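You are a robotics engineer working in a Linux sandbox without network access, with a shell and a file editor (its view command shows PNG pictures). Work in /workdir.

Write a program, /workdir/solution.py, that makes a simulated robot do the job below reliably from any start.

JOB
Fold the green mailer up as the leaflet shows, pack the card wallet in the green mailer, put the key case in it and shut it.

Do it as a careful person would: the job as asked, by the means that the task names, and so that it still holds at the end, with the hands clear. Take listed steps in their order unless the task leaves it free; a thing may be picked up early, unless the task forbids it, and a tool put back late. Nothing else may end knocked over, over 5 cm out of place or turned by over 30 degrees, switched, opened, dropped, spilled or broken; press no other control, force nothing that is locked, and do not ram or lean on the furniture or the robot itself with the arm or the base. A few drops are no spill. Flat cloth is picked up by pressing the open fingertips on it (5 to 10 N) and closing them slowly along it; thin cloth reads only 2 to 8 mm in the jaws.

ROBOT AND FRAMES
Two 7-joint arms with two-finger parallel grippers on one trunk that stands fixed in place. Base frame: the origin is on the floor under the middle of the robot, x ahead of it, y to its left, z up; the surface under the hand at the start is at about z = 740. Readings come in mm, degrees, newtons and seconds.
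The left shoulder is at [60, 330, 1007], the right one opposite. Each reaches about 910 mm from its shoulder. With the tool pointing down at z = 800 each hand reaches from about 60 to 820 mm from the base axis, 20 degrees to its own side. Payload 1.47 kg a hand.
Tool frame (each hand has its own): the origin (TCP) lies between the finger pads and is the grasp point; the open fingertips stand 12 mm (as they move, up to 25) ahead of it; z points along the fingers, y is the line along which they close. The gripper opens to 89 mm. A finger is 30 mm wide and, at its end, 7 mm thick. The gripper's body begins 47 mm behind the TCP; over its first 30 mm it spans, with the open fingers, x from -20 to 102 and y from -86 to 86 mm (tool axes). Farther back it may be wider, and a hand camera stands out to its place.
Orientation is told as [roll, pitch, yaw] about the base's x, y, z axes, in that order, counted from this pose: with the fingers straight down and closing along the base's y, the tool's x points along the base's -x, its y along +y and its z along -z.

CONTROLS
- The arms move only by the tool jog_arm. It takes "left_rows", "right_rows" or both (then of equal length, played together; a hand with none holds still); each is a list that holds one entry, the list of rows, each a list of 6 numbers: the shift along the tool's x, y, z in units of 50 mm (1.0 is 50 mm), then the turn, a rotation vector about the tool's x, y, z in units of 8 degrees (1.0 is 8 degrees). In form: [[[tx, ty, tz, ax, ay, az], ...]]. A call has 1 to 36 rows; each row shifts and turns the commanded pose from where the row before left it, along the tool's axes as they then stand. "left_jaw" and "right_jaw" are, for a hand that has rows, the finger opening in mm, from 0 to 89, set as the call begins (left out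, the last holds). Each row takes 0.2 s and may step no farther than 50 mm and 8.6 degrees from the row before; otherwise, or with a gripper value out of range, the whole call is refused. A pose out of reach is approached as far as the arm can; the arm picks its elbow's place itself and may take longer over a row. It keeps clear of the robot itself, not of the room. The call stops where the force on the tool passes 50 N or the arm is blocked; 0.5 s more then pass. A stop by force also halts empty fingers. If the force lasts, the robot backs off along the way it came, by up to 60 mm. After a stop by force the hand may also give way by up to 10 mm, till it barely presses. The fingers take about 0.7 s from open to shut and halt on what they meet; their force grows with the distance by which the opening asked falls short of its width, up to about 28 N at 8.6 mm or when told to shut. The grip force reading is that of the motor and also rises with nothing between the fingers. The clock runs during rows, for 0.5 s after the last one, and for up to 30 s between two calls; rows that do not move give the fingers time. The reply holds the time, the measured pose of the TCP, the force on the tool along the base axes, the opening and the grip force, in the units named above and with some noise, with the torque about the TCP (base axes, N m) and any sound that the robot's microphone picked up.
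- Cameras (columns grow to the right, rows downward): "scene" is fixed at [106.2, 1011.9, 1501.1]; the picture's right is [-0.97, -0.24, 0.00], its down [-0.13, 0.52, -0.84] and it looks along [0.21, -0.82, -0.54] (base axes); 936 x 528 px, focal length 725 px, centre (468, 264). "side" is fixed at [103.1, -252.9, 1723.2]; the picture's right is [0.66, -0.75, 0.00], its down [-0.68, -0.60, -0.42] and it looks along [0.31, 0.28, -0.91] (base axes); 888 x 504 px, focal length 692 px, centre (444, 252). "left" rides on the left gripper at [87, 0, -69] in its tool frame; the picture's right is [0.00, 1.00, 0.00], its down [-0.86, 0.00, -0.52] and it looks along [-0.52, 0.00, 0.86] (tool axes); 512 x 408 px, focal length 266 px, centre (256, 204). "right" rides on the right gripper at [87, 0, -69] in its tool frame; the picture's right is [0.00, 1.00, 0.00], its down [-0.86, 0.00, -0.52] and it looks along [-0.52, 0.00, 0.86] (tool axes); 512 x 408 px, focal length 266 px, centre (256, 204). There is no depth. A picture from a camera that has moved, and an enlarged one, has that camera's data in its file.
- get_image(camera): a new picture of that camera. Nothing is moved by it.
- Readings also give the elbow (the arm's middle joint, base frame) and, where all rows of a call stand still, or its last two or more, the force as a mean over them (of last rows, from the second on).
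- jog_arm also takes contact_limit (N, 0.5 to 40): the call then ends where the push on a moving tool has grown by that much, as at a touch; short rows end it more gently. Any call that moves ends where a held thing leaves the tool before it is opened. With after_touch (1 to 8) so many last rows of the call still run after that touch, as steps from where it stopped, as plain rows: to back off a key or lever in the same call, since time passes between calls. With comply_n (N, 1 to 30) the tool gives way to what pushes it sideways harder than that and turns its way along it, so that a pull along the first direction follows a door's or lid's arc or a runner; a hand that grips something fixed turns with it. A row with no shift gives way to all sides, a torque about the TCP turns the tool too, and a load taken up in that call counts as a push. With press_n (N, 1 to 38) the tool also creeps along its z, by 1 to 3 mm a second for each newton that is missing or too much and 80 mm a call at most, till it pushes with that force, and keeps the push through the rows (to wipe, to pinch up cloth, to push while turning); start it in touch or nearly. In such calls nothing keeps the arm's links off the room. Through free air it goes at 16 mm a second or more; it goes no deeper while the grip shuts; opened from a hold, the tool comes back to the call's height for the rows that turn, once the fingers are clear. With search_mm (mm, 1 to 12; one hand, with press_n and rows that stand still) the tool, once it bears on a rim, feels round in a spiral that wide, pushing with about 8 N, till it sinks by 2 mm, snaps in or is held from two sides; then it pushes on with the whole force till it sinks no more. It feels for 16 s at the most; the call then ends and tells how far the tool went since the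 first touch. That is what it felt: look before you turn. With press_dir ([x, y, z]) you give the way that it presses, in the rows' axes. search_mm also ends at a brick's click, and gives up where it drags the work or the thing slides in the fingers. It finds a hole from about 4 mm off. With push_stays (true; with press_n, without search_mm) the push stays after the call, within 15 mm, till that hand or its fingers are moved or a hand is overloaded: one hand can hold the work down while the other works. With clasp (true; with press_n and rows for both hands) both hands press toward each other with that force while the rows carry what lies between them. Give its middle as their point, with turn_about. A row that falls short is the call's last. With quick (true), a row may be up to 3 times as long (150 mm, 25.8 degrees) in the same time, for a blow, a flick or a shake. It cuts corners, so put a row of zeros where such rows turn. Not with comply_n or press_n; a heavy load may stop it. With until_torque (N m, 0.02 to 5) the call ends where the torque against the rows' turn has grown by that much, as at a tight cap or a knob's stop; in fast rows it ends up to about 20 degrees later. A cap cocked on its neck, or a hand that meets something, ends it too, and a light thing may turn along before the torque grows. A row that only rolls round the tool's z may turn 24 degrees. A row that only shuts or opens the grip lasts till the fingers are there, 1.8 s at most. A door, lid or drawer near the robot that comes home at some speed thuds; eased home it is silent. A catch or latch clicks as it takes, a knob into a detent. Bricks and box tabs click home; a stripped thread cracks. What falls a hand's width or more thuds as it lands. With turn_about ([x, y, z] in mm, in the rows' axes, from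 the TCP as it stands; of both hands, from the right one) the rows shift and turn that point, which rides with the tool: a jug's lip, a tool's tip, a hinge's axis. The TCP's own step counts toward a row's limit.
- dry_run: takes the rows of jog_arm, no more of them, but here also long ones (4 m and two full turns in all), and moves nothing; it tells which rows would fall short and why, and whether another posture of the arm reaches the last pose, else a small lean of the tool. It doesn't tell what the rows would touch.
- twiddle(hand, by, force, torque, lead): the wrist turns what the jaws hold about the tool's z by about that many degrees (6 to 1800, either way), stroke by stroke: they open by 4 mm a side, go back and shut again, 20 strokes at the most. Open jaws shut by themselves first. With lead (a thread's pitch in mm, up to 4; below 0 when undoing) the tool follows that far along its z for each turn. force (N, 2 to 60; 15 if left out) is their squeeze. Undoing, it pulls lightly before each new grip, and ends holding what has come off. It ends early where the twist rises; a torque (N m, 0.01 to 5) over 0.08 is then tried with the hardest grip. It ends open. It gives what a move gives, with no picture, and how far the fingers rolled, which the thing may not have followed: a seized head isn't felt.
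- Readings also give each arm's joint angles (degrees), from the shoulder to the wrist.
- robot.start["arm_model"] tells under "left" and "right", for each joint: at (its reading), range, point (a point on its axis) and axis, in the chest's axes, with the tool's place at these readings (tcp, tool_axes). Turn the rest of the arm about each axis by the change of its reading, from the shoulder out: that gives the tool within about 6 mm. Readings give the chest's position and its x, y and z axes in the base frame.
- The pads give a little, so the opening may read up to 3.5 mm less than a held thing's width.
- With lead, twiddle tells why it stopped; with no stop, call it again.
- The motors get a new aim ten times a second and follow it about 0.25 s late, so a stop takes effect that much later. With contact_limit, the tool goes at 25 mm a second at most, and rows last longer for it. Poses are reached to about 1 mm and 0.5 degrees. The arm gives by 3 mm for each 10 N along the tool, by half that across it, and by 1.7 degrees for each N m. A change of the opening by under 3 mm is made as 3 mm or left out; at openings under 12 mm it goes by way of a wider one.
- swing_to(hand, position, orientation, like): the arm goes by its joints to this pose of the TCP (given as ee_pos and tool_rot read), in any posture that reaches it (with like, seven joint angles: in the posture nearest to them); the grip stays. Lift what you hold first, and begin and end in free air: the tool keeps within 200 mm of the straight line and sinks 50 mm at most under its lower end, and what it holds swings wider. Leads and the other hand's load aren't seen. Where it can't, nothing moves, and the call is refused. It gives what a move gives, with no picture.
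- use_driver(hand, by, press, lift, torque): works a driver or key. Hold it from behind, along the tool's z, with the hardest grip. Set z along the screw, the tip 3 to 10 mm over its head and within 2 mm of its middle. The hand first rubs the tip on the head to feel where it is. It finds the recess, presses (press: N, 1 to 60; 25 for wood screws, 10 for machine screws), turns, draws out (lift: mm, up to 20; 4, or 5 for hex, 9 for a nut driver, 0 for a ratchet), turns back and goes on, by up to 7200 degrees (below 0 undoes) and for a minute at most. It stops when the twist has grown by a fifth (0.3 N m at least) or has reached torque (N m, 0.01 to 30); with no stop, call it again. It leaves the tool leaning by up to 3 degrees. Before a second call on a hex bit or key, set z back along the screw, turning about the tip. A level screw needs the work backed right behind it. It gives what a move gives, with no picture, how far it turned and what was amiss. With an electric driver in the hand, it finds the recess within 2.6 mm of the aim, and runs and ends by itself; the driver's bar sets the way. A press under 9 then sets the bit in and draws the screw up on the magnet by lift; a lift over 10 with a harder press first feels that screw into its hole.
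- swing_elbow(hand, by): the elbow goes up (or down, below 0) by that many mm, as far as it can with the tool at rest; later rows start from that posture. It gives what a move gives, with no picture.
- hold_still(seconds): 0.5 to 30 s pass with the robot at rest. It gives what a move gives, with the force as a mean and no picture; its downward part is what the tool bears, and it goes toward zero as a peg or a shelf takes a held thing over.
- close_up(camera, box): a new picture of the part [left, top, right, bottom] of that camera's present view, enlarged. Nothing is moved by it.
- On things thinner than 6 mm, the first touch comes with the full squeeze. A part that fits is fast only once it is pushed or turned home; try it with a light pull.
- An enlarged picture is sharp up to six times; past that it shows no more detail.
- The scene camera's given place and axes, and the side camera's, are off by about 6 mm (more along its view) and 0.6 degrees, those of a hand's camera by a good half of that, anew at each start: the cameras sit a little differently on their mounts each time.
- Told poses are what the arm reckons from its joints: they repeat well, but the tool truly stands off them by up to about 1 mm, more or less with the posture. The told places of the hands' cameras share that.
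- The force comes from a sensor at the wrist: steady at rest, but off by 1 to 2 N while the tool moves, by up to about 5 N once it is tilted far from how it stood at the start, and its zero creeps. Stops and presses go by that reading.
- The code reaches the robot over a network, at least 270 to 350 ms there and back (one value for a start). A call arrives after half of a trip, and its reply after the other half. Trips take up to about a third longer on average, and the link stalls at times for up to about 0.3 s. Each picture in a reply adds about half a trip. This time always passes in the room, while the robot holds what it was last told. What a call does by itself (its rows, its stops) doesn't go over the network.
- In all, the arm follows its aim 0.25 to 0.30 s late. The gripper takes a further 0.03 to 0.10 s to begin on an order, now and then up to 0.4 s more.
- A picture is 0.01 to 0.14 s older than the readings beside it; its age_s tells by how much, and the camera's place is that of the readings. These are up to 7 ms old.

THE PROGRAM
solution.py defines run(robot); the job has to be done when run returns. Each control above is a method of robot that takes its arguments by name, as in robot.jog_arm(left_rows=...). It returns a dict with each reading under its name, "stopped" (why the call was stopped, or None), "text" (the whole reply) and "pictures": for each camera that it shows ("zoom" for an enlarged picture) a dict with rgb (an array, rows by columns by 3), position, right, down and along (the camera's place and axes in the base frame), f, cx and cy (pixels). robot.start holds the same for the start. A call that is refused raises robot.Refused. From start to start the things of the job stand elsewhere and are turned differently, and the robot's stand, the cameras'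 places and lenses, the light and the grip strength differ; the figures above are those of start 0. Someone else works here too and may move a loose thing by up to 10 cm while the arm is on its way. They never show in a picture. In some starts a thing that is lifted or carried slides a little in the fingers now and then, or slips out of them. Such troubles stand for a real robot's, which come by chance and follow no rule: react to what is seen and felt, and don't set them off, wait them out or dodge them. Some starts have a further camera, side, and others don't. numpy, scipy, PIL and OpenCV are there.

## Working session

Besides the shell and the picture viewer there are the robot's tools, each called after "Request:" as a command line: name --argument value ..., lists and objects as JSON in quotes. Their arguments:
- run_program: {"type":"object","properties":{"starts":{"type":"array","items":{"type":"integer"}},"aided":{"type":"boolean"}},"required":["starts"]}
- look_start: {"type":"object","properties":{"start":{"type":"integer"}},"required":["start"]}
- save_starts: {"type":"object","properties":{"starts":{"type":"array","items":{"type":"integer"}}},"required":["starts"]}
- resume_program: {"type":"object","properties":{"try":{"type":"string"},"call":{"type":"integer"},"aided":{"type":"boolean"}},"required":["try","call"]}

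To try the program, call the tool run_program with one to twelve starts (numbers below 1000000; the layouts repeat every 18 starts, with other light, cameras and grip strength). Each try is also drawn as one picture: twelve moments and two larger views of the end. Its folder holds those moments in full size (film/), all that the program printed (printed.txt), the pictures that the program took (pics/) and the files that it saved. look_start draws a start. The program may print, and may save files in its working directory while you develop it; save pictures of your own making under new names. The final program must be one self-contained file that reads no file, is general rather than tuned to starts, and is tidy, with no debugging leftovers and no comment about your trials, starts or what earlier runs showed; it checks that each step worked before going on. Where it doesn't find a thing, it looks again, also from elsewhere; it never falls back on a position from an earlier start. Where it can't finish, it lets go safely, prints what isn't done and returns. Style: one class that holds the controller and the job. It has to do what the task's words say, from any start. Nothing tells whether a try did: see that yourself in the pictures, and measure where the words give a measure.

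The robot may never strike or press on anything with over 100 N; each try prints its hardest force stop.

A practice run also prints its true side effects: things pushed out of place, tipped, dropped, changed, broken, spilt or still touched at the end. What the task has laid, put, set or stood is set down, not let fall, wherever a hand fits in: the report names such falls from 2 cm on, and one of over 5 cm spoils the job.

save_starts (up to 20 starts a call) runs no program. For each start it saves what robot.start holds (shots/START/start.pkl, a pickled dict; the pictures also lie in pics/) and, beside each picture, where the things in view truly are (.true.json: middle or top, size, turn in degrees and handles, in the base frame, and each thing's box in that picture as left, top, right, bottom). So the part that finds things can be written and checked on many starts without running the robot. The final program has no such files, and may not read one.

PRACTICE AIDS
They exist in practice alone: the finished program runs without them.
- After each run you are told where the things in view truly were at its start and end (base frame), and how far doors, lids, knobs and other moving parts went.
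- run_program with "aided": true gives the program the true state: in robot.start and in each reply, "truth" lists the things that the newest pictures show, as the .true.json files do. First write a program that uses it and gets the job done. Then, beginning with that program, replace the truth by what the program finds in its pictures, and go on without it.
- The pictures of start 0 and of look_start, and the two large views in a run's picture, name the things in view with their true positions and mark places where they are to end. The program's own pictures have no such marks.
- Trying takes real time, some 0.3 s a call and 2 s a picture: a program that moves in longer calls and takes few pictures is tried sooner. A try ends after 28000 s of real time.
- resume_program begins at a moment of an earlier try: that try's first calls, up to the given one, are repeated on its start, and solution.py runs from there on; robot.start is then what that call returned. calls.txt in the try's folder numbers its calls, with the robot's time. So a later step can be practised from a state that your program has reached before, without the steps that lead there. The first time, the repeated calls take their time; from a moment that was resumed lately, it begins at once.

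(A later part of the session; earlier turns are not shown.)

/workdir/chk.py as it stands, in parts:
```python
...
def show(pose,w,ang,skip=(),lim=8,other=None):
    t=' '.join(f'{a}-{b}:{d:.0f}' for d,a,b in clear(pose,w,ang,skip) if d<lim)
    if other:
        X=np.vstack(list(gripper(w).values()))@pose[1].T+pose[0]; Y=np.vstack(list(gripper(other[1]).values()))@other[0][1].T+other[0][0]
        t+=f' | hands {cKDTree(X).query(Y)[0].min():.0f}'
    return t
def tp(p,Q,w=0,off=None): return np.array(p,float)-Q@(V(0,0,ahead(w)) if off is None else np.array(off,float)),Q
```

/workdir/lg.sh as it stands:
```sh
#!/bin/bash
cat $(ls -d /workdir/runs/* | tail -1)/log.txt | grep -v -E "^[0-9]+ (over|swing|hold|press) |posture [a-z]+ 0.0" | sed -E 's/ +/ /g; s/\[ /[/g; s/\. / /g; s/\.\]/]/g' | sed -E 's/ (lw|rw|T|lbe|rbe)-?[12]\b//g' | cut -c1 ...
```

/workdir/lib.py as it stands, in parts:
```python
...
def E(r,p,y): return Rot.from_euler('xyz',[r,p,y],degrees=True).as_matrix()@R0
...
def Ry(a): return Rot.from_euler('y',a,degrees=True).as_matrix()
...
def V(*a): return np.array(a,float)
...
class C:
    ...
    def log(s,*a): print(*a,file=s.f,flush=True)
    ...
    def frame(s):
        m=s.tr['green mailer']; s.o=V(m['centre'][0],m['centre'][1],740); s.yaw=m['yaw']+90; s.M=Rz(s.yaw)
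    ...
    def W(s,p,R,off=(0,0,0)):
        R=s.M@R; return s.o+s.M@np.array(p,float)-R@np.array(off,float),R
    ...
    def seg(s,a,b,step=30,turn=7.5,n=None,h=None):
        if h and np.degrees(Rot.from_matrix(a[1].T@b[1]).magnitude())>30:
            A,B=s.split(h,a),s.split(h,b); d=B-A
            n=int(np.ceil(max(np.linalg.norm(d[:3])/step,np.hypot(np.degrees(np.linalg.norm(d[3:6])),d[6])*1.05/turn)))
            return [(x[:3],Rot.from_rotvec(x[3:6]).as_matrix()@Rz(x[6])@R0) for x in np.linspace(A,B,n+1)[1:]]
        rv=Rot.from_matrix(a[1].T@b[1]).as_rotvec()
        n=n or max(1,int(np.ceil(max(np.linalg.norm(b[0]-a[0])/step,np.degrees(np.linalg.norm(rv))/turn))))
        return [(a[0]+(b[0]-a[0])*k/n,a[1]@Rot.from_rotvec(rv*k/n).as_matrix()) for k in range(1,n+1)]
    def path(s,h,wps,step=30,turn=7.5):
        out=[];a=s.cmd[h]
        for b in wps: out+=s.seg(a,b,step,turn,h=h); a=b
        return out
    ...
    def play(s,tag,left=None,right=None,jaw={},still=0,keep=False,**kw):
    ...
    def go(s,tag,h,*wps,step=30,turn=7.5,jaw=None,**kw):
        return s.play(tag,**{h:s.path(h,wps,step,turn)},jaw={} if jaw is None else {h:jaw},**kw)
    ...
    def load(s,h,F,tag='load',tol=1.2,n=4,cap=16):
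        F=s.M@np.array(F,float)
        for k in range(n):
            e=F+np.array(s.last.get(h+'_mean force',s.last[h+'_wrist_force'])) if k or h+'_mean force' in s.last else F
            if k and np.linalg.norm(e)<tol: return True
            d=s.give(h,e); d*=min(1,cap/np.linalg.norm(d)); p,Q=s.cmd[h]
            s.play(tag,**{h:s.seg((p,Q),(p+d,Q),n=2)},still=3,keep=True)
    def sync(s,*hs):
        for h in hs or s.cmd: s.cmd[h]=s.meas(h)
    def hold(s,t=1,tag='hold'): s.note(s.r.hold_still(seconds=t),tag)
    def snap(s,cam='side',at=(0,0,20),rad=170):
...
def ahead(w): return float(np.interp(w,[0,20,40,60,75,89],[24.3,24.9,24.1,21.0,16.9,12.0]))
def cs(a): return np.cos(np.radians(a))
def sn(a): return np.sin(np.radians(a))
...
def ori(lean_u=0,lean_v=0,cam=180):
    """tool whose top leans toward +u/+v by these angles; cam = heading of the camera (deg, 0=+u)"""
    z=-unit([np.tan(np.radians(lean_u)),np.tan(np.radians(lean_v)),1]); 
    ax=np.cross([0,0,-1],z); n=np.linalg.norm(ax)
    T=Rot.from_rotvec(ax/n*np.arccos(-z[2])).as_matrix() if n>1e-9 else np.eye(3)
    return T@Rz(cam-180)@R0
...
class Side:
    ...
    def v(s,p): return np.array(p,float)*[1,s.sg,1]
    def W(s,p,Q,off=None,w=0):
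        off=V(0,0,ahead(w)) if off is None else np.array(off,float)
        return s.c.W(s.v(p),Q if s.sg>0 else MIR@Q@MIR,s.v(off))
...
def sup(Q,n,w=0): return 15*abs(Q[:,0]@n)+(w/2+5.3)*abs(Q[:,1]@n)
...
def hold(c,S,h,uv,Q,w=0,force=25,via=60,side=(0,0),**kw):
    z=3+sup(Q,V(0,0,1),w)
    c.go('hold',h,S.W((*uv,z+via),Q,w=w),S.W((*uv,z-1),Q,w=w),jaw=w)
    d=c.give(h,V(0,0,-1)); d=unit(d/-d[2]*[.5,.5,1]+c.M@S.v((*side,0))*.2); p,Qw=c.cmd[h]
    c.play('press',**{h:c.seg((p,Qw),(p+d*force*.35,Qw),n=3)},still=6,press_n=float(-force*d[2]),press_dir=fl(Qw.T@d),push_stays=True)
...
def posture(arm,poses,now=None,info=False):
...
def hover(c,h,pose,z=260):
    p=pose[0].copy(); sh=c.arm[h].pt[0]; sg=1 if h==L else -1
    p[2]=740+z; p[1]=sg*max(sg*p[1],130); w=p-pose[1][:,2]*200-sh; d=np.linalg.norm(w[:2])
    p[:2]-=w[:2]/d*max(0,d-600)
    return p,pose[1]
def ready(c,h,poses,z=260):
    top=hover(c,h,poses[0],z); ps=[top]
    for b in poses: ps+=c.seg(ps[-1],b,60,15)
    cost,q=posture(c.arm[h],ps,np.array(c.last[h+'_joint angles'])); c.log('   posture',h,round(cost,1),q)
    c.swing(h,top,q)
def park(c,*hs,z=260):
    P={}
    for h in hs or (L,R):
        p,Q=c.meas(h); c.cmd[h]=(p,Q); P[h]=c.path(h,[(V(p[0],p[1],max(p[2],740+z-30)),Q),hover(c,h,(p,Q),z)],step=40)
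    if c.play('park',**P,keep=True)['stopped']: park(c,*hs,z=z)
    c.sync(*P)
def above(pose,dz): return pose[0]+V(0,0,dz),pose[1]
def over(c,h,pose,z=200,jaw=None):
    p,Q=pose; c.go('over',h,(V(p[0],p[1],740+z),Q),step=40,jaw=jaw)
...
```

```bash
cd /workdir; ls runs | tail -5; ls runs/$(ls runs | tail -1); cat ov.py; cat rect.py; nproc; free -g
```

```text
038_start13
039_start13
040_start13
041_start13
042_start13
calls.txt
data.txt
film
film.png
log.txt
pics
printed.txt
solution.py
exec(open('/workdir/chk.py').read())
import sys
def overlay(f,o,yaw,ang,poses=(),out='/tmp/a.png',scale=1.5):
    im=cv2.imread(f); cam=json.load(open(f[:-4]+'.json')); print({k:v for k,v in cam.items() if k not in('truth',)})
    im=cv2.resize(im,None,fx=scale,fy=scale,interpolation=cv2.INTER_CUBIC); im=np.clip(im*1.6,0,255).astype(np.uint8)
    def pr(X):
        d=X@Rz(yaw).T+o-np.array(cam['position']); z=d@cam['along']
        return np.c_[cam['cx']+cam['f']*(d@cam['right'])/z,cam['cy']+cam['f']*(d@cam['down'])/z]*scale
    for n,(A,t) in frames(ang).items():
        P=np.array(PANELS[n][3]); X=np.c_[P,0*P[:,0]]@A.T+t
        cv2.polylines(im,[np.round(pr(X)).astype(np.int32)],True,(0,0,255),1)
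    for (p,Q),w in poses:
        G=gripper(w)
        for x in pr(np.vstack([G['tip']])@Q.T+p): cv2.circle(im,tuple(int(a) for a in x),0,(0,255,255))
    cv2.imwrite(out,im)
import json,cv2,numpy as np
from PIL import Image
def load(f):
    c=json.load(open(f[:-4]+'.json')); c={k:np.array(v) for k,v in c.items()}; c['rgb']=np.array(Image.open(f).convert('RGB')); return c
def proj(c,P):
    d=P-c['position']; z=d@c['along']
    return np.stack([c['cx']+c['f']*(d@c['right'])/z, c['cy']+c['f']*(d@c['down'])/z],-1)
def rect(c,cen,yaw,ur,vr,s,z=743):
    a=np.radians(yaw); U=np.array([np.cos(a),np.sin(a),0]);V=np.array([-np.sin(a),np.cos(a),0])
    u=np.arange(ur[1],ur[0],-1/s); v=np.arange(vr[1],vr[0],-1/s)
    P=np.array([cen[0],cen[1],z])+u[:,None,None]*U+v[None,:,None]*V
    q=proj(c,P).astype(np.float32)-0.5
    return cv2.remap(c['rgb'],q[...,0],q[...,1],cv2.INTER_CUBIC)
if __name__=='__main__':
    c=load('runs/003_start13/pics/004_left.png'); c2=load('runs/003_start13/pics/006_left.png')
    s=3
    a=rect(c,(447,29),0.4,(-130,290),(-230,230),s); b=rect(c2,(447,29),0.4,(-130,290),(-230,230),s)
    a[:int(250*s)]=b[:int(250*s)]
    for u in range(-120,290,20):
        cv2.line(a,(0,int((290-u)*s)),(a.shape[1],int((290-u)*s)),(255,255,0) if u%100==0 else (200,200,200),1); cv2.putText(a,str(u),(2,int((290-u)*s)),0,0.5,(0,0,0))
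    for v in range(-220,230,20):
        cv2.line(a,(int((230-v)*s),0),(int((230-v)*s),a.shape[0]),(255,255,0) if v%100==0 else (200,200,200),1); cv2.putText(a,str(v),(int((230-v)*s),12),0,0.5,(0,0,0))
    Image.fromarray(a).save('/tmp/a.png')
2
               total        used        free      shared  buff/cache   available
Mem:               3           0           3           0           0           3
Swap:              0           0           0
```

```bash
cd /workdir && cat $(ls -d runs/* | tail -1)/log.txt | cut -c1-220 | tail -60; ls $(ls -d runs/* | tail -1)/pics
```

```text
1 snap scene rw0 lw1 lt78 T1 L-30 li101 lo90 lfe90 lbe90 rbe90 rfe90 F88
   posture left 0.0 [ 107.8  -39.3  -62.4  124.8  -39.5   76.  -118.2]
2 swing t=433 | l [ -9.3 106.1 260.4] F[-0.2 -0.6 -0.4] w24 || lw1 T1 lt78 L-30 li101 lo90 lfe90 lbe90 rbe90 rfe90 F88
3 over t=435 | l [-10.6  83.7 199.4] F[-0.6 -0.4 -0.4] w0 || lw1 lt78 L-30 T1 li101 lo90 lfe90 lbe90 F88 B87 rbe90
4 down t=436 | l [-10.1  84.   94.5] F[-0.3 -0.4 -0.4] w0 || lt78 li101 lo90 lfe90 lbe90 lw1 F88 B87 L-30 T1 rfe90
5 push t=438 | l [-9.8 83.7 87.5] F[-0.3 -1.   1.1] w0 TXT heard: click, click || lt81 li98 lo90 lfe90 lbe90 lw1 F88 B87 L-30 T1 rfe90 rbe90
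6 push t=440 | l [-9.7 83.4 87.3] F[-1.  -0.1  4.8] w0 || lt81 li98 lo90 lfe90 lbe90 lw1 F88 B88 L-30 T1 rfe90 rbe90
7 push t=442 | l [-9.9 82.5 87.2] F[-2.3  0.9 10. ] w0 || lt81 li98 lo90 lfe90 lbe90 lw1 F88 B88 L-30 T1 rfe90 rbe90
8 push t=444 | l [-9.9 82.3 86.3] F[-2.5  0.3 13. ] w0 || lt88 li93 lo90 lfe90 lbe90 lw1 F88 B88 L-30 T1 rfe90 rbe90
9 push t=445 | l [-9.9 82.2 85.4] F[-3.3  1.  16.1] w0 || lt94 li86 lo90 lfe90 lbe90 lw1 F88 B88 L-30 T1 rfe90 rbe90
10 push t=447 | l [-9.8 82.2 85.3] F[-4.6  2.6 20.8] w0 || lt94 li86 lo90 lfe90 lbe90 lw1 F88 B88 L-30 T1 rfe90 rbe90
11 up t=448 | l [-10.9  83.9  93.7] F[-0.5 -0.5 -0.3] w0 || lt93 li86 lo90 lfe89 lbe89 lw1 F88 B88 L-30 T1 rfe90
12 park t=450 | l [-10.3 105.  260.2] F[ 0.1 -0.4 -0.7] w0 || lw1 T1 lt93 L-30 lo90 li86 lfe89 lbe89 rbe90 rfe90 F88
   posture right 0.0 [ -99.9   75.8  110.3  138.4  -30.7   62.1 -147.6]
13 swing t=454 | r [  -8.9 -262.7  259.8] F[-0.9  0.2  1.3] w24 || lw1 T1 lt93 L-30 lo90 li86 lfe89 lbe89 F88 B88
   posture left 0.0 [ 111.   -34.5  -68.4  119.3  -32.7   77.1 -124.2]
14 swing t=455 | l [  1.6 105.6 259.6] F[-0.  -0.5 -0.7] w0 || lw1 T1 lt93 L-30 lo90 li86 lbe89 lfe89 B88 F88
15 over t=457 | l [  0.9  86.9 200.2] F[-0.3 -0.4 -0.6] w44 || lw1 lt93 L-30 T1 li86 lo90 lbe89 lfe89 B88 F88 rbe90
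16 down t=459 | l [-0.5 86.9 44.1] F[-0.5 -0.9 -0.6] w44 || li86 lo90 lt93 lbe89 lfe89 B88 F88 lw1 L-30 rbe90 rfe90 T1
17 down t=460 | l [-0.3 86.5 31.8] F[-0.5 -0.8 -0.5] w44 || li86 lo90 lt93 lbe89 lfe89 B88 F88 lw1 L-30 rbe90 rfe90 T1
18 jaw t=462 | l [-0.2 86.9 31.7] F[-0.3 -0.6 -0.4] w9 || li88 lo90 lt93 lbe90 lfe90 B88 F88 lw1 L-30 rbe90 rfe90 T1
19 over t=464 | r [  -9.7 -261.2   99.6] F[-0.8  0.   1.3] w0 || li88 lo90 lt93 lbe90 lfe90 B88 F88 lw1 L-30
20 lift t=466 | l [ 0.2 87.3 68. ] F[-0.4 -0.5 -1. ] w9 | r [  -9.1 -260.8   33.4] F[-0.9 -0.   1.3] w0 || lo90 li88 lt93 lbe90 lfe90 B88 F88 lw1 L-30 box[-1.   0.  36.5]0
21 under t=468 | r [  -9.  -211.6   33.4] F[-0.9 -0.9  1. ] w0 || li88 lo90 lt93 lbe90 lfe90 ri2 rt2 ro4 B88 F88 lw1 rfe90 box[-1.   0.  37.5]0
22 lower t=471 | l [ 0.1 87.1 31. ] F[-0.6  0.  -0.4] w9 | r [ -10.5 -209.2   44.9] F[-0.8 -0.4  0.6] w0 || li88 lo90 lt93 lbe90 lfe90 ri7 rt8 ro17 B88 F88 lw1 rfe90
23 raise t=474 | r [ -10.3 -170.8   95.4] F[-0.9 -0.5  0.8] w0 || li88 lo90 lt93 lbe90 lfe90 ri7 rt8 ro50 B88 F88 rfe90 rbe90 box[-1.  -1.   2.5]0
24 raise t=476 | r [ -10.4 -123.5  100.9] F[-1.  -0.9  1.6] w0 || li88 lo90 ri4 lt93 lbe90 lfe90 rt5 ro81 rfe90 rbe90 B88
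25 open t=478 | r [  -9.4 -139.3   83.1] F[-1.  -0.5  1.3] w48 || li88 lo90 lt93 lbe90 lfe90 ri4 rt4 ro82 rfe90 rbe90 B88
26 fold t=482 | r [  -8.6 -105.1   77.3] F[-1.3 -2.4  3.8] w48 || li88 lo90 rt43 lt93 lbe90 lfe90 ri11 ro90 rfe90 rbe90 B88
27 fold t=484 | r [-10.2 -83.1  68.1] F[-0.6 -0.9  2.4] w48 || lo90 li88 rt96 lt93 lbe90 lfe90 ri8 ro90 rfe90 rbe90 F88
28 fold t=487 | r [-10.9 -71.8  53.1] F[-0.3  0.1  2. ] w48 || lo90 li88 ri28 rt99 lt93 lbe90 lfe90 ro90 rfe90 rbe90 F88 B88
29 down t=489 | r [-10.8 -68.9  37.1] F[ 0.2 -0.6  2.2] w48 || lo90 li88 ri40 ro90 lt93 rfe90 rt99 lbe90 lfe90 rbe90 F88 B88
30 shut t=491 | r [-11.  -73.7  38. ] F[-0.3 -1.4 -0. ] w39 || li88 lo90 ri48 ro90 rfe90 rt99 lt93 lbe90 lfe90 rbe90 F88 B88
31 shut t=492 | r [-11.2 -79.1  38. ] F[-0.  -0.9 -0. ] w28 || lo90 li88 ri59 ro90 rfe90 rt99 lt93 lbe90 lfe90 rbe90 F88 B88
32 shut t=494 | r [-11.3 -82.1  39.1] F[0.2 0.2 1.5] w24 || lo90 li88 ri73 ro89 rfe89 rt91 lt93 lbe90 lfe90 rbe89 F88 B88
33 shut t=496 | r [-10.9 -86.2  39.5] F[0.2 0.8 3.4] w15 || lo90 li88 ri101 ro89 rfe89 rt72 lt93 lbe90 lfe90 rbe89 F88 B88
34 shut t=498 | r [-11.2 -87.8  39.2] F[-0.2 -1.4  3.3] w9 || li88 lo90 ri108 ro90 rfe90 rt73 lt93 lbe90 lfe90 rbe90 F88 B88
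35 snap side li88 lo90 ri108 ro90 rfe90 rt73 lt93 lbe90 lfe90 rbe90 F88 B88
36 jaw t=500 | r [-11.4 -88.   39.4] F[-0.3 -0.3  0.2] w24 || lo90 li88 ri100 ro90 rfe90 rt79 lt93 lbe90 lfe90 rbe90 F88 B88
37 jaw t=502 | l [ 0.1 86.7 31.1] F[-0.6 -0.6 -0.4] w24 || lo90 li88 ri100 ro90 rfe90 rt79 lt92 lbe89 lfe89 rbe90 F88 B88
38 up t=504 | r [-21.5 -86.8 107.4] F[-0.5 -0.4  0.4] w24 || lo90 li88 lt92 lbe89 lfe89 rt79 ri100 rfe90 ro90 rbe90 B88 F88
39 park t=506 | l [  0.5 105.6 260.6] F[-0.4 -0.6 -0.7] w24 | r [ -22.5 -154.5  260.6] F[-0.5  0.  -0.3] w24 || lw1 T1 lt92 L-30 rt79 lo90 li88 lbe89 lfe89 ro90 ri100
40 snap side lw1 T1 rw0 lt92 L-30 rt79 lo90 li88 lbe89 lfe89 ro90 ri100
41 snap scene lw1 T1 rw0 lt92 L-30 rt79 lo90 li88 lbe89 lfe89 ro90 ri100
168_zoom.json
168_zoom.png
205_zoom.json
205_zoom.png
210_zoom.json
210_zoom.png
211_zoom.json
211_zoom.png
```

View /workdir/runs/042_start13/pics/211_zoom.png

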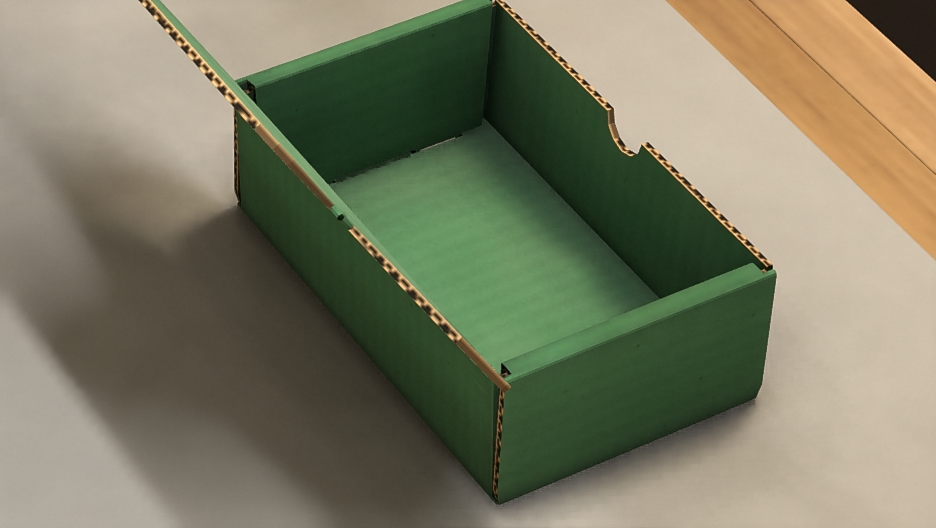

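```bash
cd /workdir && python3 -c "
import json
d=json.load(open('layouts.json'))
print(type(d), list(d)[:3] if isinstance(d,dict) else len(d))
k=d['13'] if isinstance(d,dict) else d[13]
print(json.dumps(k)[:3500])
"; ls runs/042_start13/film; cat runs/042_start13/printed.txt | head -30
```

```text
<class 'dict'> ['0', '1', '2']
{"green mailer": {"name": "green mailer", "centre": [447.0, 29.0, 741.0], "size": [181.0, 108.0, 3.0], "yaw": -90.0, "tilt": 0, "foot_top_z": [740.0, 743.0], "box": [0, 0, 62, 79]}, "card wallet": {"name": "card wallet", "centre": [654.0, 285.0, 748.0], "size": [58.0, 96.0, 16.0], "yaw": 105.0, "tilt": 0, "foot_top_z": [740.0, 756.0], "box": [183, 162, 243, 229]}, "green mailer inside": {"name": "green mailer inside", "top": [451.0, 29.0, 743.0], "size": [137.0, 81.0], "yaw": -90.0}, "key case": {"name": "key case", "centre": [582.0, -198.0, 748.0], "size": [42.0, 88.0, 16.0], "yaw": -7.0, "tilt": 0, "foot_top_z": [740.0, 756.0]}, "thread reel": {"name": "thread reel", "centre": [610.0, 490.0, 764.0], "size": [38.0, 38.0, 49.0], "yaw": -90.0, "tilt": 0, "foot_top_z": [740.0, 789.0], "box": [349, 155, 394, 198]}, "green mailer right inner wall": {"name": "green mailer right inner wall", "centre": [449.0, -155.0, 741.0], "handles": [[449.0, -176.0, 741.0]], "moves": "turns", "axis": [-1.0, -0.01, 0.0], "pivot": [449.0, -126.0, 741.0], "now": 0.0, "shut_open": [90.0, 0.0]}, "leather jaw cover": {"name": "leather jaw cover", "centre": [515.0, 490.0, 751.0], "size": [18.0, 51.0, 23.0], "yaw": -82.0, "tilt": 0, "foot_top_z": [740.0, 763.0], "box": [371, 68, 401, 120]}, "green mailer right back ear": {"name": "green mailer right back ear", "centre": [530.0, -81.0, 741.0], "handles": [[526.0, -100.0, 741.0]], "moves": "turns", "axis": [-1.0, -0.01, 0.0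], "pivot": [532.0, -58.0, 741.0], "now": 0.0, "shut_open": [90.0, 0.0]}, "green mailer right wall top": {"name": "green mailer right wall top", "centre": [449.0, -123.0, 741.0], "moves": "turns", "axis": [-1.0, -0.01, 0.0], "pivot": [449.0, -120.0, 741.0], "now": 0.0, "shut_open": [90.0, 0.0]}, "green mailer right lid wing": {"name": "green mailer right lid wing", "centre": [613.0, -70.0, 741.0], "handles": [[624.0, -90.0, 741.0]], "moves": "turns", "axis": [-1.0, -0.01, 0.0], "pivot": [611.0, -49.0, 741.0], "now": 0.0, "shut_open": [90.0, 0.0]}, "green mailer right outer wall": {"name": "green mailer right outer wall", "centre": [448.0, -91.0, 741.0], "moves": "turns", "axis": [-1.0, -0.01, 0.0], "pivot": [448.0, -62.0, 741.0], "now": -0.0, "shut_open": [90.0, 0.0]}, "pin knob": {"name": "pin knob", "centre": [430.0, 490.0, 749.0], "size": [21.0, 21.0, 18.0], "yaw": 90.0, "tilt": 0, "foot_top_z": [740.0, 758.0], "box": [392, 0, 419, 16]}, "green mailer left inner wall": {"name": "green mailer left inner wall", "centre": [446.0, 213.0, 741.0], "handles": [[446.0, 234.0, 741.0]], "moves": "turns", "axis": [1.0, 0.01, 0.0], "pivot": [446.0, 185.0, 741.0], "now": 0.0, "shut_open": [90.0, 0.0], "box": [99, 0, 168, 76]}}
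00_354s.png
01_373s.png
02_373s.png
03_395s.png
04_417s.png
05_417s.png
06_439s.png
07_439s.png
08_462s.png
09_487s.png
10_487s.png
11_507s.png
t: 448.2
left_ee_pos: [426.6, 108.7, 833.7]
left_tool_rot: [0.0, -5.1, 0.9]
left_wrist_force: [-0.3, -0.5, -0.6]
left_mean force: [-0.48, -0.46, -0.28]
left_ft_torque: [0.08, -0.05, 0.01]
left_width: 0.0
left_grip_force: 21.4
left_joint angles: [127.7, -28.1, -94.9, 137.1, -45.7, 45.5, -113.7]
left_elbow: [188.1, 411.0, 1262.8]
right_ee_pos: [442.2, -129.9, 999.7]
right_tool_rot: [-0.3, -0.1, 1.3]
right_wrist_force: [-0.1, -0.5, -0.2]
right_mean force: [-0.05, -0.52, -0.17]
right_ft_torque: [0.07, -0.02, -0.01]
right_width: 24.0
right_grip_force: 0.1
right_joint angles: [18.2, -8.5, 9.0, 120.6, 1.1, 67.8, -154.6]
right_elbow: [65.1, -320.1, 1304.1]
left joints allow a turn about the tool's z of: [70.0, -310.0]
chest position: [0.1, -0.1, 1007.0]
chest axes: [[1.0, 0.0, 0.0], [0.0, 1.0, 0.0], [0.0, 0.0, 1.0]]
```

```bash
cd /workdir
cat >> steps.py <<'E'
def click(c,S):
    P=S.h; f=lambda z:S.W((-8,84,z),ori(-5,0))
    ready(c,P,[f(60)]); over(c,P,f(70),jaw=0); c.go('down',P,f(70))
    c.go('push',P,f(63),f(54),step=2,still=3,keep=True)
    c.go('up',P,f(70),still=1); park(c,P)
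def lid_pt(A,s,n=0,v=0): return V(56+s*cs(A)-n*sn(A),v,59.6+s*sn(A)+n*cs(A))
def wing_pose(A,w,d=40):
    Q=ori(-4,40,180); o=V(cs(w),sn(w),0); dd=V(-sn(w),cs(w),0)
    off=V(-15*np.tanh(Q[:,0]@o/.15),-5.3*np.tanh(Q[:,1]@o/.15),24.3)
    p=V(0,79.2,64)+dd*d+o*1.5-Q@(off-V(0,0,24.3))
    return lid_pt(A,p[2],-p[0],p[1]),Ry(90-A)@Q
def lid_pinch(A,s=98): return lid_pt(A,s,0,10-(s-98)*.36),Ry(90-A)@ori(0,-20,-90)
def tuck_pinch(A,T,r=20): return lid_pt(A,104.7+r*cs(T),r*sn(T),-10),Ry(90-A-T)@ori(0,-20,-90)
def tray_hold(): return V(-12,86.5,61+sup(ori(-10,35),V(0,0,1))),ori(-10,35)
E
cat > t1.py <<'E'
exec(open('/workdir/chk.py').read()); exec(open('/workdir/steps.py').read())
ang=dict(F=88,B=88,L=-30,lfe=90,rfe=90,lbe=90,rbe=90,lo=90,ro=90,lt=92,rt=92,li=88,ri=88)
print('pack')
for w in(58,64):
  for z in(10,14,18): print(w,z,show(tp((0,0,z),ori(0,0,90),w),w,ang,lim=10))
print('key',show(tp((0,0,24),ori(0,0,-90),50),50,ang,lim=10))
A=58
H=tp(*lid_pinch(A),3); print('holder',show(H,3,ang,skip=('tip',)))
for w in(-20,0,30,60,90,120,140,155):
    print(w,show(tp(*wing_pose(A,w)),0,{**ang,'lw':max(w,0)},other=(H,3)))
ang.update(lw=90,rw=90)
H=tp(*tray_hold()); print('trayhold',show(H,0,ang))
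for T in(0,40,80,100,120): print(T,show(tp(*tuck_pinch(A,T),3),3,{**ang,'T':T},other=(H,0)))
for L_ in(0,30,60,90): print(L_,show(H,0,{**ang,'L':L_,'T':90}))
E
python3 t1.py
```

```text
pack
58 10 link-L:-2 link-B:0 link-F:0 tip-base:7
58 14 link-L:0 link-B:3 link-F:3
58 18 link-L:3 link-B:6 link-F:6
64 10 link-L:-4 link-B:-3 link-F:-0 tip-base:7 fing-B:8 fing-F:8
64 14 link-L:-2 link-B:1 link-F:2 fing-B:8 fing-F:8
64 18 link-L:-0 link-B:3 link-F:4 fing-B:9 fing-F:9
key link-L:8
holder body-T:-37 fing-T:-16 tip-L:-10 tip-T:-10 fing-L:1 link-T:4
-20  | hands 90
0 fing-lw:-1 tip-lw:-1 | hands 97
30 tip-lw:-0 fing-lw:0 | hands 97
60 tip-lw:-0 fing-lw:3 | hands 83
90 tip-lw:-0 fing-lw:4 | hands 66
120 tip-lw:-0 fing-lw:4 | hands 54
140 tip-lw:0 fing-lw:3 | hands 42
155 tip-lw:-0 fing-lw:2 | hands 34
trayhold tip-lo:-1 tip-lt:-0 tip-li:4 tip-lfe:6
0 fing-T:-16 tip-T:-10 link-T:5 | hands 146
40 fing-T:-16 tip-T:-10 link-T:5 | hands 131
80 fing-T:-16 tip-T:-10 link-T:5 | hands 101
100 fing-T:-16 tip-T:-10 link-T:5 | hands 84
120 fing-T:-16 tip-T:-10 link-T:5 tip-L:7 | hands 75
0 tip-lo:-1 tip-lt:-0 tip-li:4 tip-lfe:6
30 tip-lo:-1 tip-lt:-0 tip-lw:2 fing-lw:4 tip-li:4 tip-lfe:6 link-T:6
60 tip-lo:-1 tip-lt:-0 tip-lw:0 fing-lw:3 tip-li:4 fing-L:6 tip-lfe:6
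90 tip-lo:-1 tip-lt:-0 tip-L:3 tip-li:4 tip-lw:5 tip-lfe:6
```

```bash
cd /workdir && python3 - <<'E'
s=open('steps.py').read()
s=s[:s.index('def lid_pinch')]
s+='''def lid_pinch(A,s=100): return lid_pt(A,s,0,0-(s-100)*.14),Ry(90-A)@ori(0,-8,-90)
def tuck_pinch(A,T,r=17): return lid_pt(A,104.7+r*cs(T),r*sn(T),-10),Ry(90-A-T)@ori(0,-8,-90)
def tray_hold(z=0): Q=ori(0,15,90); return V(-25,91.5,61+z)+Q[:,0]*10,Q
def wing(c,S,A=58,wmax=152):
    P,H=S.h,S.o
    g=lambda s:S.W(*lid_pinch(A,s)); f=lambda w:S.W(*wing_pose(A,w))
    ready(c,H,[g(190),g(100)],z=300); ready(c,P,[f(-30),f(150)],z=300)
    c.go('over',H,g(200),jaw=56); c.go('down',H,g(100),step=20,still=1); c.play('jaw',**{H:[]},jaw={H:0},still=5)
    p,Q=f(-40); out=c.M@S.v((0,1,0))
    c.go('over',P,(p+out*50+V(0,0,130),Q),jaw=0); c.go('down',P,(p+out*40,Q),(p,Q))
    for a in(range(-35,46,5),range(50,101,5),range(105,wmax+1,4)):
        assert not c.play('wing',**{P:c.path(P,[f(x) for x in a])},still=2,keep=True)['stopped']
    c.snap('scene',(80,0,130),130); c.hold(8)
    c.go('back',P,*[f(w) for w in range(wmax-10,49,-10)],step=20); p,Q=c.cmd[P]; c.go('up',P,(p+out*40,Q),(p+out*60+V(0,0,100),Q))
    c.play('jaw',**{H:[]},jaw={H:40},still=3); c.go('up',H,g(200),still=2)
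    park(c,z=300); c.frame()
def pack(c,S,name,floor):
    P=S.h; t=c.tr[name]; wd=t['size'][0]; x=V(*t['centre'][:2],740)
    best=[]
    for a in(0,180):
        Q=E(0,0,t['yaw']+90+a); g=(x+V(0,0,7+ahead(wd)),Q)
        for hd in(90,-90):
            f=S.W((0,0,floor+7),ori(0,0,hd),w=wd); ps=[hover(c,P,g),g,above(g,120)]; ps+=c.seg(ps[-1],above(f,120),60,15,h=P)+[f]
            best.append((posture(c.arm[P],ps)[0]+(hd<0)*3,g,f))
    _,g,f=min(best,key=lambda b:b[0]); c.log('   costs',[round(b[0]) for b in best])
    ready(c,P,[g,above(g,120)]+c.seg(above(g,120),above(f,120),60,15,h=P)+[f])
    c.go('over',P,above(g,60),jaw=min(89,wd+26)); c.go('down',P,above(g,10),g,step=15,still=1)
    c.play('jaw',**{P:[]},jaw={P:wd-12},still=4)
    c.go('carry',P,above(g,120),above(f,120),above(f,60),step=25); c.go('down',P,above(f,20),step=12,still=2)
    c.go('down',P,above(f,-3),step=2,contact_limit=3); c.hold(.5); c.snap('scene',(0,0,50),130); c.snap('side',(0,0,50),130)
    c.sync(P); p,Q=c.cmd[P]; c.play('jaw',**{P:[(p+V(0,0,1),Q)]},jaw={P:wd+6},still=3)
    c.go('up',P,above(f,100),step=15); park(c,P); c.log(c.tr[name]); c.frame()
'''
open('steps.py','w').write(s)
E
python3 t1.py | tail -22
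cat > e1.py <<'E'

def run(robot):
    c=C(robot); S=Side(c,1); T=Side(c,-1)
    c.snap('scene',(0,0,20),400); c.snap('side',(0,0,20),400); c.frame()
    click(c,T)
    pack(c,S,'card wallet',3); pack(c,T,'key case',19)
    wing(c,T); wing(c,S); c.snap('scene',(40,0,80),170)
E
cat lib.py steps.py e1.py > solution.py
```

```text
64 14 link-L:-2 link-B:1 link-F:2 fing-B:8 fing-F:8
64 18 link-L:-0 link-B:3 link-F:4 fing-B:9 fing-F:9
key link-L:8
holder fing-T:-16 tip-L:-10 tip-T:-10 link-T:4 fing-L:7
-20  | hands 96
0 fing-lw:-1 tip-lw:-1 | hands 104
30 tip-lw:-0 fing-lw:0 | hands 105
60 tip-lw:-0 fing-lw:3 | hands 92
90 tip-lw:-0 fing-lw:4 | hands 75
120 tip-lw:-0 fing-lw:4 | hands 61
140 tip-lw:0 fing-lw:3 | hands 48
155 tip-lw:-0 fing-lw:2 | hands 40
trayhold tip-lo:-1 tip-lt:0 tip-li:3 tip-lfe:5
0 fing-T:-16 tip-T:-10 link-T:6 | hands 133
40 fing-T:-16 tip-T:-10 link-T:6 | hands 103
80 fing-T:-16 tip-T:-10 link-T:6 | hands 58
100 fing-T:-16 tip-T:-10 link-T:6 | hands 46
120 fing-T:-16 tip-T:-10 link-T:6 tip-L:7 | hands 45
0 tip-lo:-1 tip-lt:0 tip-li:3 tip-lfe:5
30 tip-lo:-1 tip-lt:0 tip-li:3 tip-lfe:5
60 tip-lo:-1 tip-lt:0 tip-li:3 tip-lfe:5 tip-lw:6
90 tip-lo:-1 tip-lt:0 tip-li:3 tip-lfe:5 tip-L:6 tip-lw:6
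```

Request:
resume_program --try "042_start13" --call 166 --aided true

```text
start 13: the program crashed; ended at 585 s after 36 calls; force stops 0; side effects: none; picture: runs/043_start13/film.png
truly, at the start (base frame, mm): green mailer middle [447.0, 29.0, 741.0], turned -90.0 degrees; card wallet middle [654.0, 285.0, 748.0], turned 105.0 degrees; green mailer inside top [451.0, 29.0, 743.0], turned -90.0 degrees; key case middle [582.0, -198.0, 748.0], turned -7.0 degrees; thread reel middle [610.0, 415.0, 764.0], turned -90.0 degrees; green mailer right inner wall middle [449.0, -155.0, 741.0], turned to 0.0 degrees (shut 90.0, open 0.0); leather jaw cover middle [515.0, 425.0, 751.0], turned -102.0 degrees; green mailer right back ear middle [530.0, -81.0, 741.0], turned to 0.0 degrees (shut 90.0, open 0.0); green mailer right wall top middle [449.0, -123.0, 741.0], turned to 0.0 degrees (shut 90.0, open 0.0); green mailer right lid wing middle [613.0, -70.0, 741.0], turned to 0.0 degrees (shut 90.0, open 0.0); thread reel middle [610.0, 490.0, 764.0], turned -90.0 degrees; green mailer right outer wall middle [448.0, -91.0, 741.0], turned to -0.0 degrees (shut 90.0, open 0.0); leather jaw cover middle [515.0, 490.0, 751.0], turned -82.0 degrees; pin knob middle [430.0, 428.0, 749.0], turned 90.0 degrees; green mailer left inner wall middle [446.0, 213.0, 741.0], turned to 0.0 degrees (shut 90.0, open 0.0); pin knob middle [430.0, 490.0, 749.0], turned 90.0 degrees
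truly, at the end (base frame, mm): green mailer middle [308.0, -490.0, 79.0], turned 109.0 degrees; card wallet middle [438.0, 23.0, 748.0], turned -179.0 degrees; key case middle [349.0, -184.0, 748.0], turned 18.0 degrees
truly, parts that move: green mailer right inner wall turns from 90 (shut) to 0 (open) degrees: 0 at the start, 0 to 107.6 on the way, 98.4 at the end; green mailer right back ear turns from 90 (shut) to 0 (open) degrees: 0 at the start, 0 to 90.1 on the way, 89.5 at the end; green mailer right wall top turns from 90 (shut) to 0 (open) degrees: 0 at the start, -0.2 to 99.4 on the way, 80.8 at the end; green mailer right lid wing turns from 90 (shut) to 0 (open) degrees: 0 at the start, 0 to 0 on the way, 0 at the end; green mailer right outer wall turns from 90 (shut) to 0 (open) degrees: -0 at the start, -0 to 90.4 on the way, 89.6 at the end; green mailer left inner wall turns from 90 (shut) to 0 (open) degrees: 0 at the start, 0 to 100.8 on the way, 87.7 at the end; green mailer left lid wing turns from 90 (shut) to 0 (open) degrees: 1.4 at the start, -2.4 to 1.4 on the way, -1.5 at the end; green mailer left wall top turns from 90 (shut) to 0 (open) degrees: 78.4 at the start, 78.4 to 94 on the way, 91.6 at the end
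Traceback (most recent call last):
  File "solution.py", line 408, in run
    wing(c,T); wing(c,S); c.snap('scene',(40,0,80),170)
    ~~~~^^^^^
  File "solution.py", line 376, in wing
    ready(c,H,[g(190),g(100)],z=300); ready(c,P,[f(-30),f(150)],z=300)
                                      ~~~~~^^^^^^^^^^^^^^^^^^^^^^^^^^^
  File "solution.py", line 214, in ready
    c.swing(h,top,q)
    ~~~~~~~^^^^^^^^^
  File "solution.py", line 117, in swing
    r=s.r.swing_to(hand=h,position=[float(x) for x in pose[0]],orientation=[float(x) for x in e],**kw)
Refused: it found no way there; nothing moved
```

```bash
cd /workdir && ./lg.sh 190
```

```text
1 snap scene rw0 lt92 L-30 rt79 lo90 li88 lbe89 lfe89 ro90 ri100
2 snap side rw0 lt92 L-30 rt79 lo90 li88 lfe89 ro90 ri100 rfe90
5 down t=515 | r [-9.2 -84.1 94.6] F[-0.2 -0.2 0.1] w0 || rt79 ri100 ro90 rfe90 rbe90 F88 B88 L-30 lt92
6 push t=518 | r [-7.5 -81.4 85.7] F[-1.2 -0.4 11.4] w0 TXT heard: click, click || rt81 ri98 ro90 rfe90 rbe90 F89 B89 L-30 lt92 li88
7 up t=519 | r [-9.5 -83.3 94.6] F[-0.3 -0.5 -0.1] w0 || rt81 ri98 ro90 rfe90 rbe90 F89 B89 L-30 lt92
8 park t=521 | r [-11.3 -154.1 259.6] F[-0.3 -0.4 -0.2] w0 || lt92 L-30 rt81 lo90 li88 lfe90 ro90 ri98 rfe90
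 costs [0, 3, 0, 3]
11 down t=530 | l [220.4 255.9 27.9] F[-0.6 -0.9 -0.3] w84 || rt81 L-30 ro90 ri98 rfe90 rbe90
12 jaw t=532 | l [220.2 256.3 28.9] F[-0.6 -0.8 1.2] w52 || rt81 L-30 ro90 ri98 rfe90 rbe90
13 carry t=537 | l [-0.2 -1.2 91.8] F[-0.5 -0.6 -1.1] w53 || lt92 lo90 li88 L-30 lfe90 B90 F89 rt81 rbe90 box[-83.2 -183.6 -0.5]3
14 down t=539 | l [-0.7 -0.7 51.8] F[-0.3 -0.7 -0.9] w53 || lo90 lt92 li88 lfe90 L-30 B90 F89 rt81 rbe90 box[-83.2 -183.6 -0.5]3
15 down t=542 | l [-0.4 -1.1 28.9] F[-0.7 -0.5 -0.4] w53 || lo90 lt92 li88 L-40 lfe90 B90 rt81 F89 ri98 box[-91.6 -206.4 10.5]15
17 snap scene lo90 lt92 li88 L-39 lfe90 B90 rw0 rt81 F89 ri98
18 snap side lo90 lt92 li88 L-39 lfe90 B90 rw0 rt81 F89 ri98
19 jaw t=546 | l [-0.3 -1.1 29.3] F[-0.7 -0.7 -0.1] w64 || lo90 lt92 li88 L-39 lfe90 B90 rt81 F89 ri98 box[-91.6 -206.4 11.5]15
20 up t=548 | l [0.2 -0.1 131.6] F[-0.6 -0.5 -0.3] w64 || L-36 lt92 lo90 li88 lfe90 B90 rt81 rbe90 ri98 box[-93.6 -206.4 -0.5]15
21 park t=551 | l [2 105.6 257.9] F[-0.3 -0.7 -0.6] w64 || L-36 lt92 B90 rt81 li88 lo90 rbe90 lfe90 ri98 box[-93.6 -206.4 -0.5]15
{'name': 'card wallet', 'centre': [438.0, 23.0, 748.0], 'size': [58.0, 96.0, 16.0], 'yaw': -179.0, 'tilt': 0, 'foot_top_z': [740.0, 756.0]}
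 costs [0, 3, 0, 3]
24 down t=562 | r [220.3 -78.5 31 ] F[-0 -0.4 0 ] w68 || L-36 B90 rbe90 ri98 ro90 rt81 rfe90 li88 lt92
25 jaw t=564 | r [220.4 -78.6 31.3] F[-0.3 -0.4 0.3] w42 || L-36 B90 rbe90 ri98 ro90 rt81 rfe90 li88 lt92
26 carry t=568 | r [-0.4 -0.9 111 ] F[-0.2 -0.5 -0.7] w42 TXT heard: thud, thud || box[-44.3 -96.5 -531.5]198
27 down t=570 | r [-0.9 -0.8 71 ] F[-0.2 -0.2 -0.7] w42 TXT heard: thud || box[-122.8 -283.1 -662.5]183
28 down t=574 | r [-0.4 -1.2 48 ] F[-0.3 -0.4 -0.4] w42 || box[-122.8 -283.1 -662.5]183
30 snap scene 
31 snap side 
32 jaw t=578 | r [-0.5 -1.1 49 ] F[-0.2 -0.3 -0 ] w48 || box[-122.8 -283.1 -662.5]183
33 up t=580 | r [-0.1 0 149.9] F[-0.2 -0.4 -0.3] w48 || box[-122.8 -283.1 -662.5]183
34 park t=582 | r [-0.7 0.5 260 ] F[-0 -0.4 -0.3] w48 || box[-122.8 -283.1 -662.5]183
{'name': 'key case', 'centre': [349.0, -184.0, 748.0], 'size': [42.0, 88.0, 16.0], 'yaw': 18.0, 'tilt': 0, 'foot_top_z': [740.0, 756.0]}
 posture left 1295.7 [86.7 -40.2 5.9 141.7 -23 97.5 22.8]
 posture right 49.4 [50.7 -74.9 17.5 164.9 149.7 -94.7 -133.7]
```

```bash
cd /workdir && python3 - <<'E'
s=open('steps.py').read()
s=s.replace("P=S.h; f=lambda z:S.W((-8,84,z),ori(-5,0))","P=S.h; f=lambda z:S.W((-8,86.5,z),ori(-5,0))").replace("f(63),f(54),step=2","f(63),f(51),step=2")
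s=s.replace("above(g,120)","above(g,225)").replace("above(f,120)","above(f,215)")
open('steps.py','w').write(s)
E
cat lib.py steps.py e1.py > solution.py
```

```text
(no output)
```

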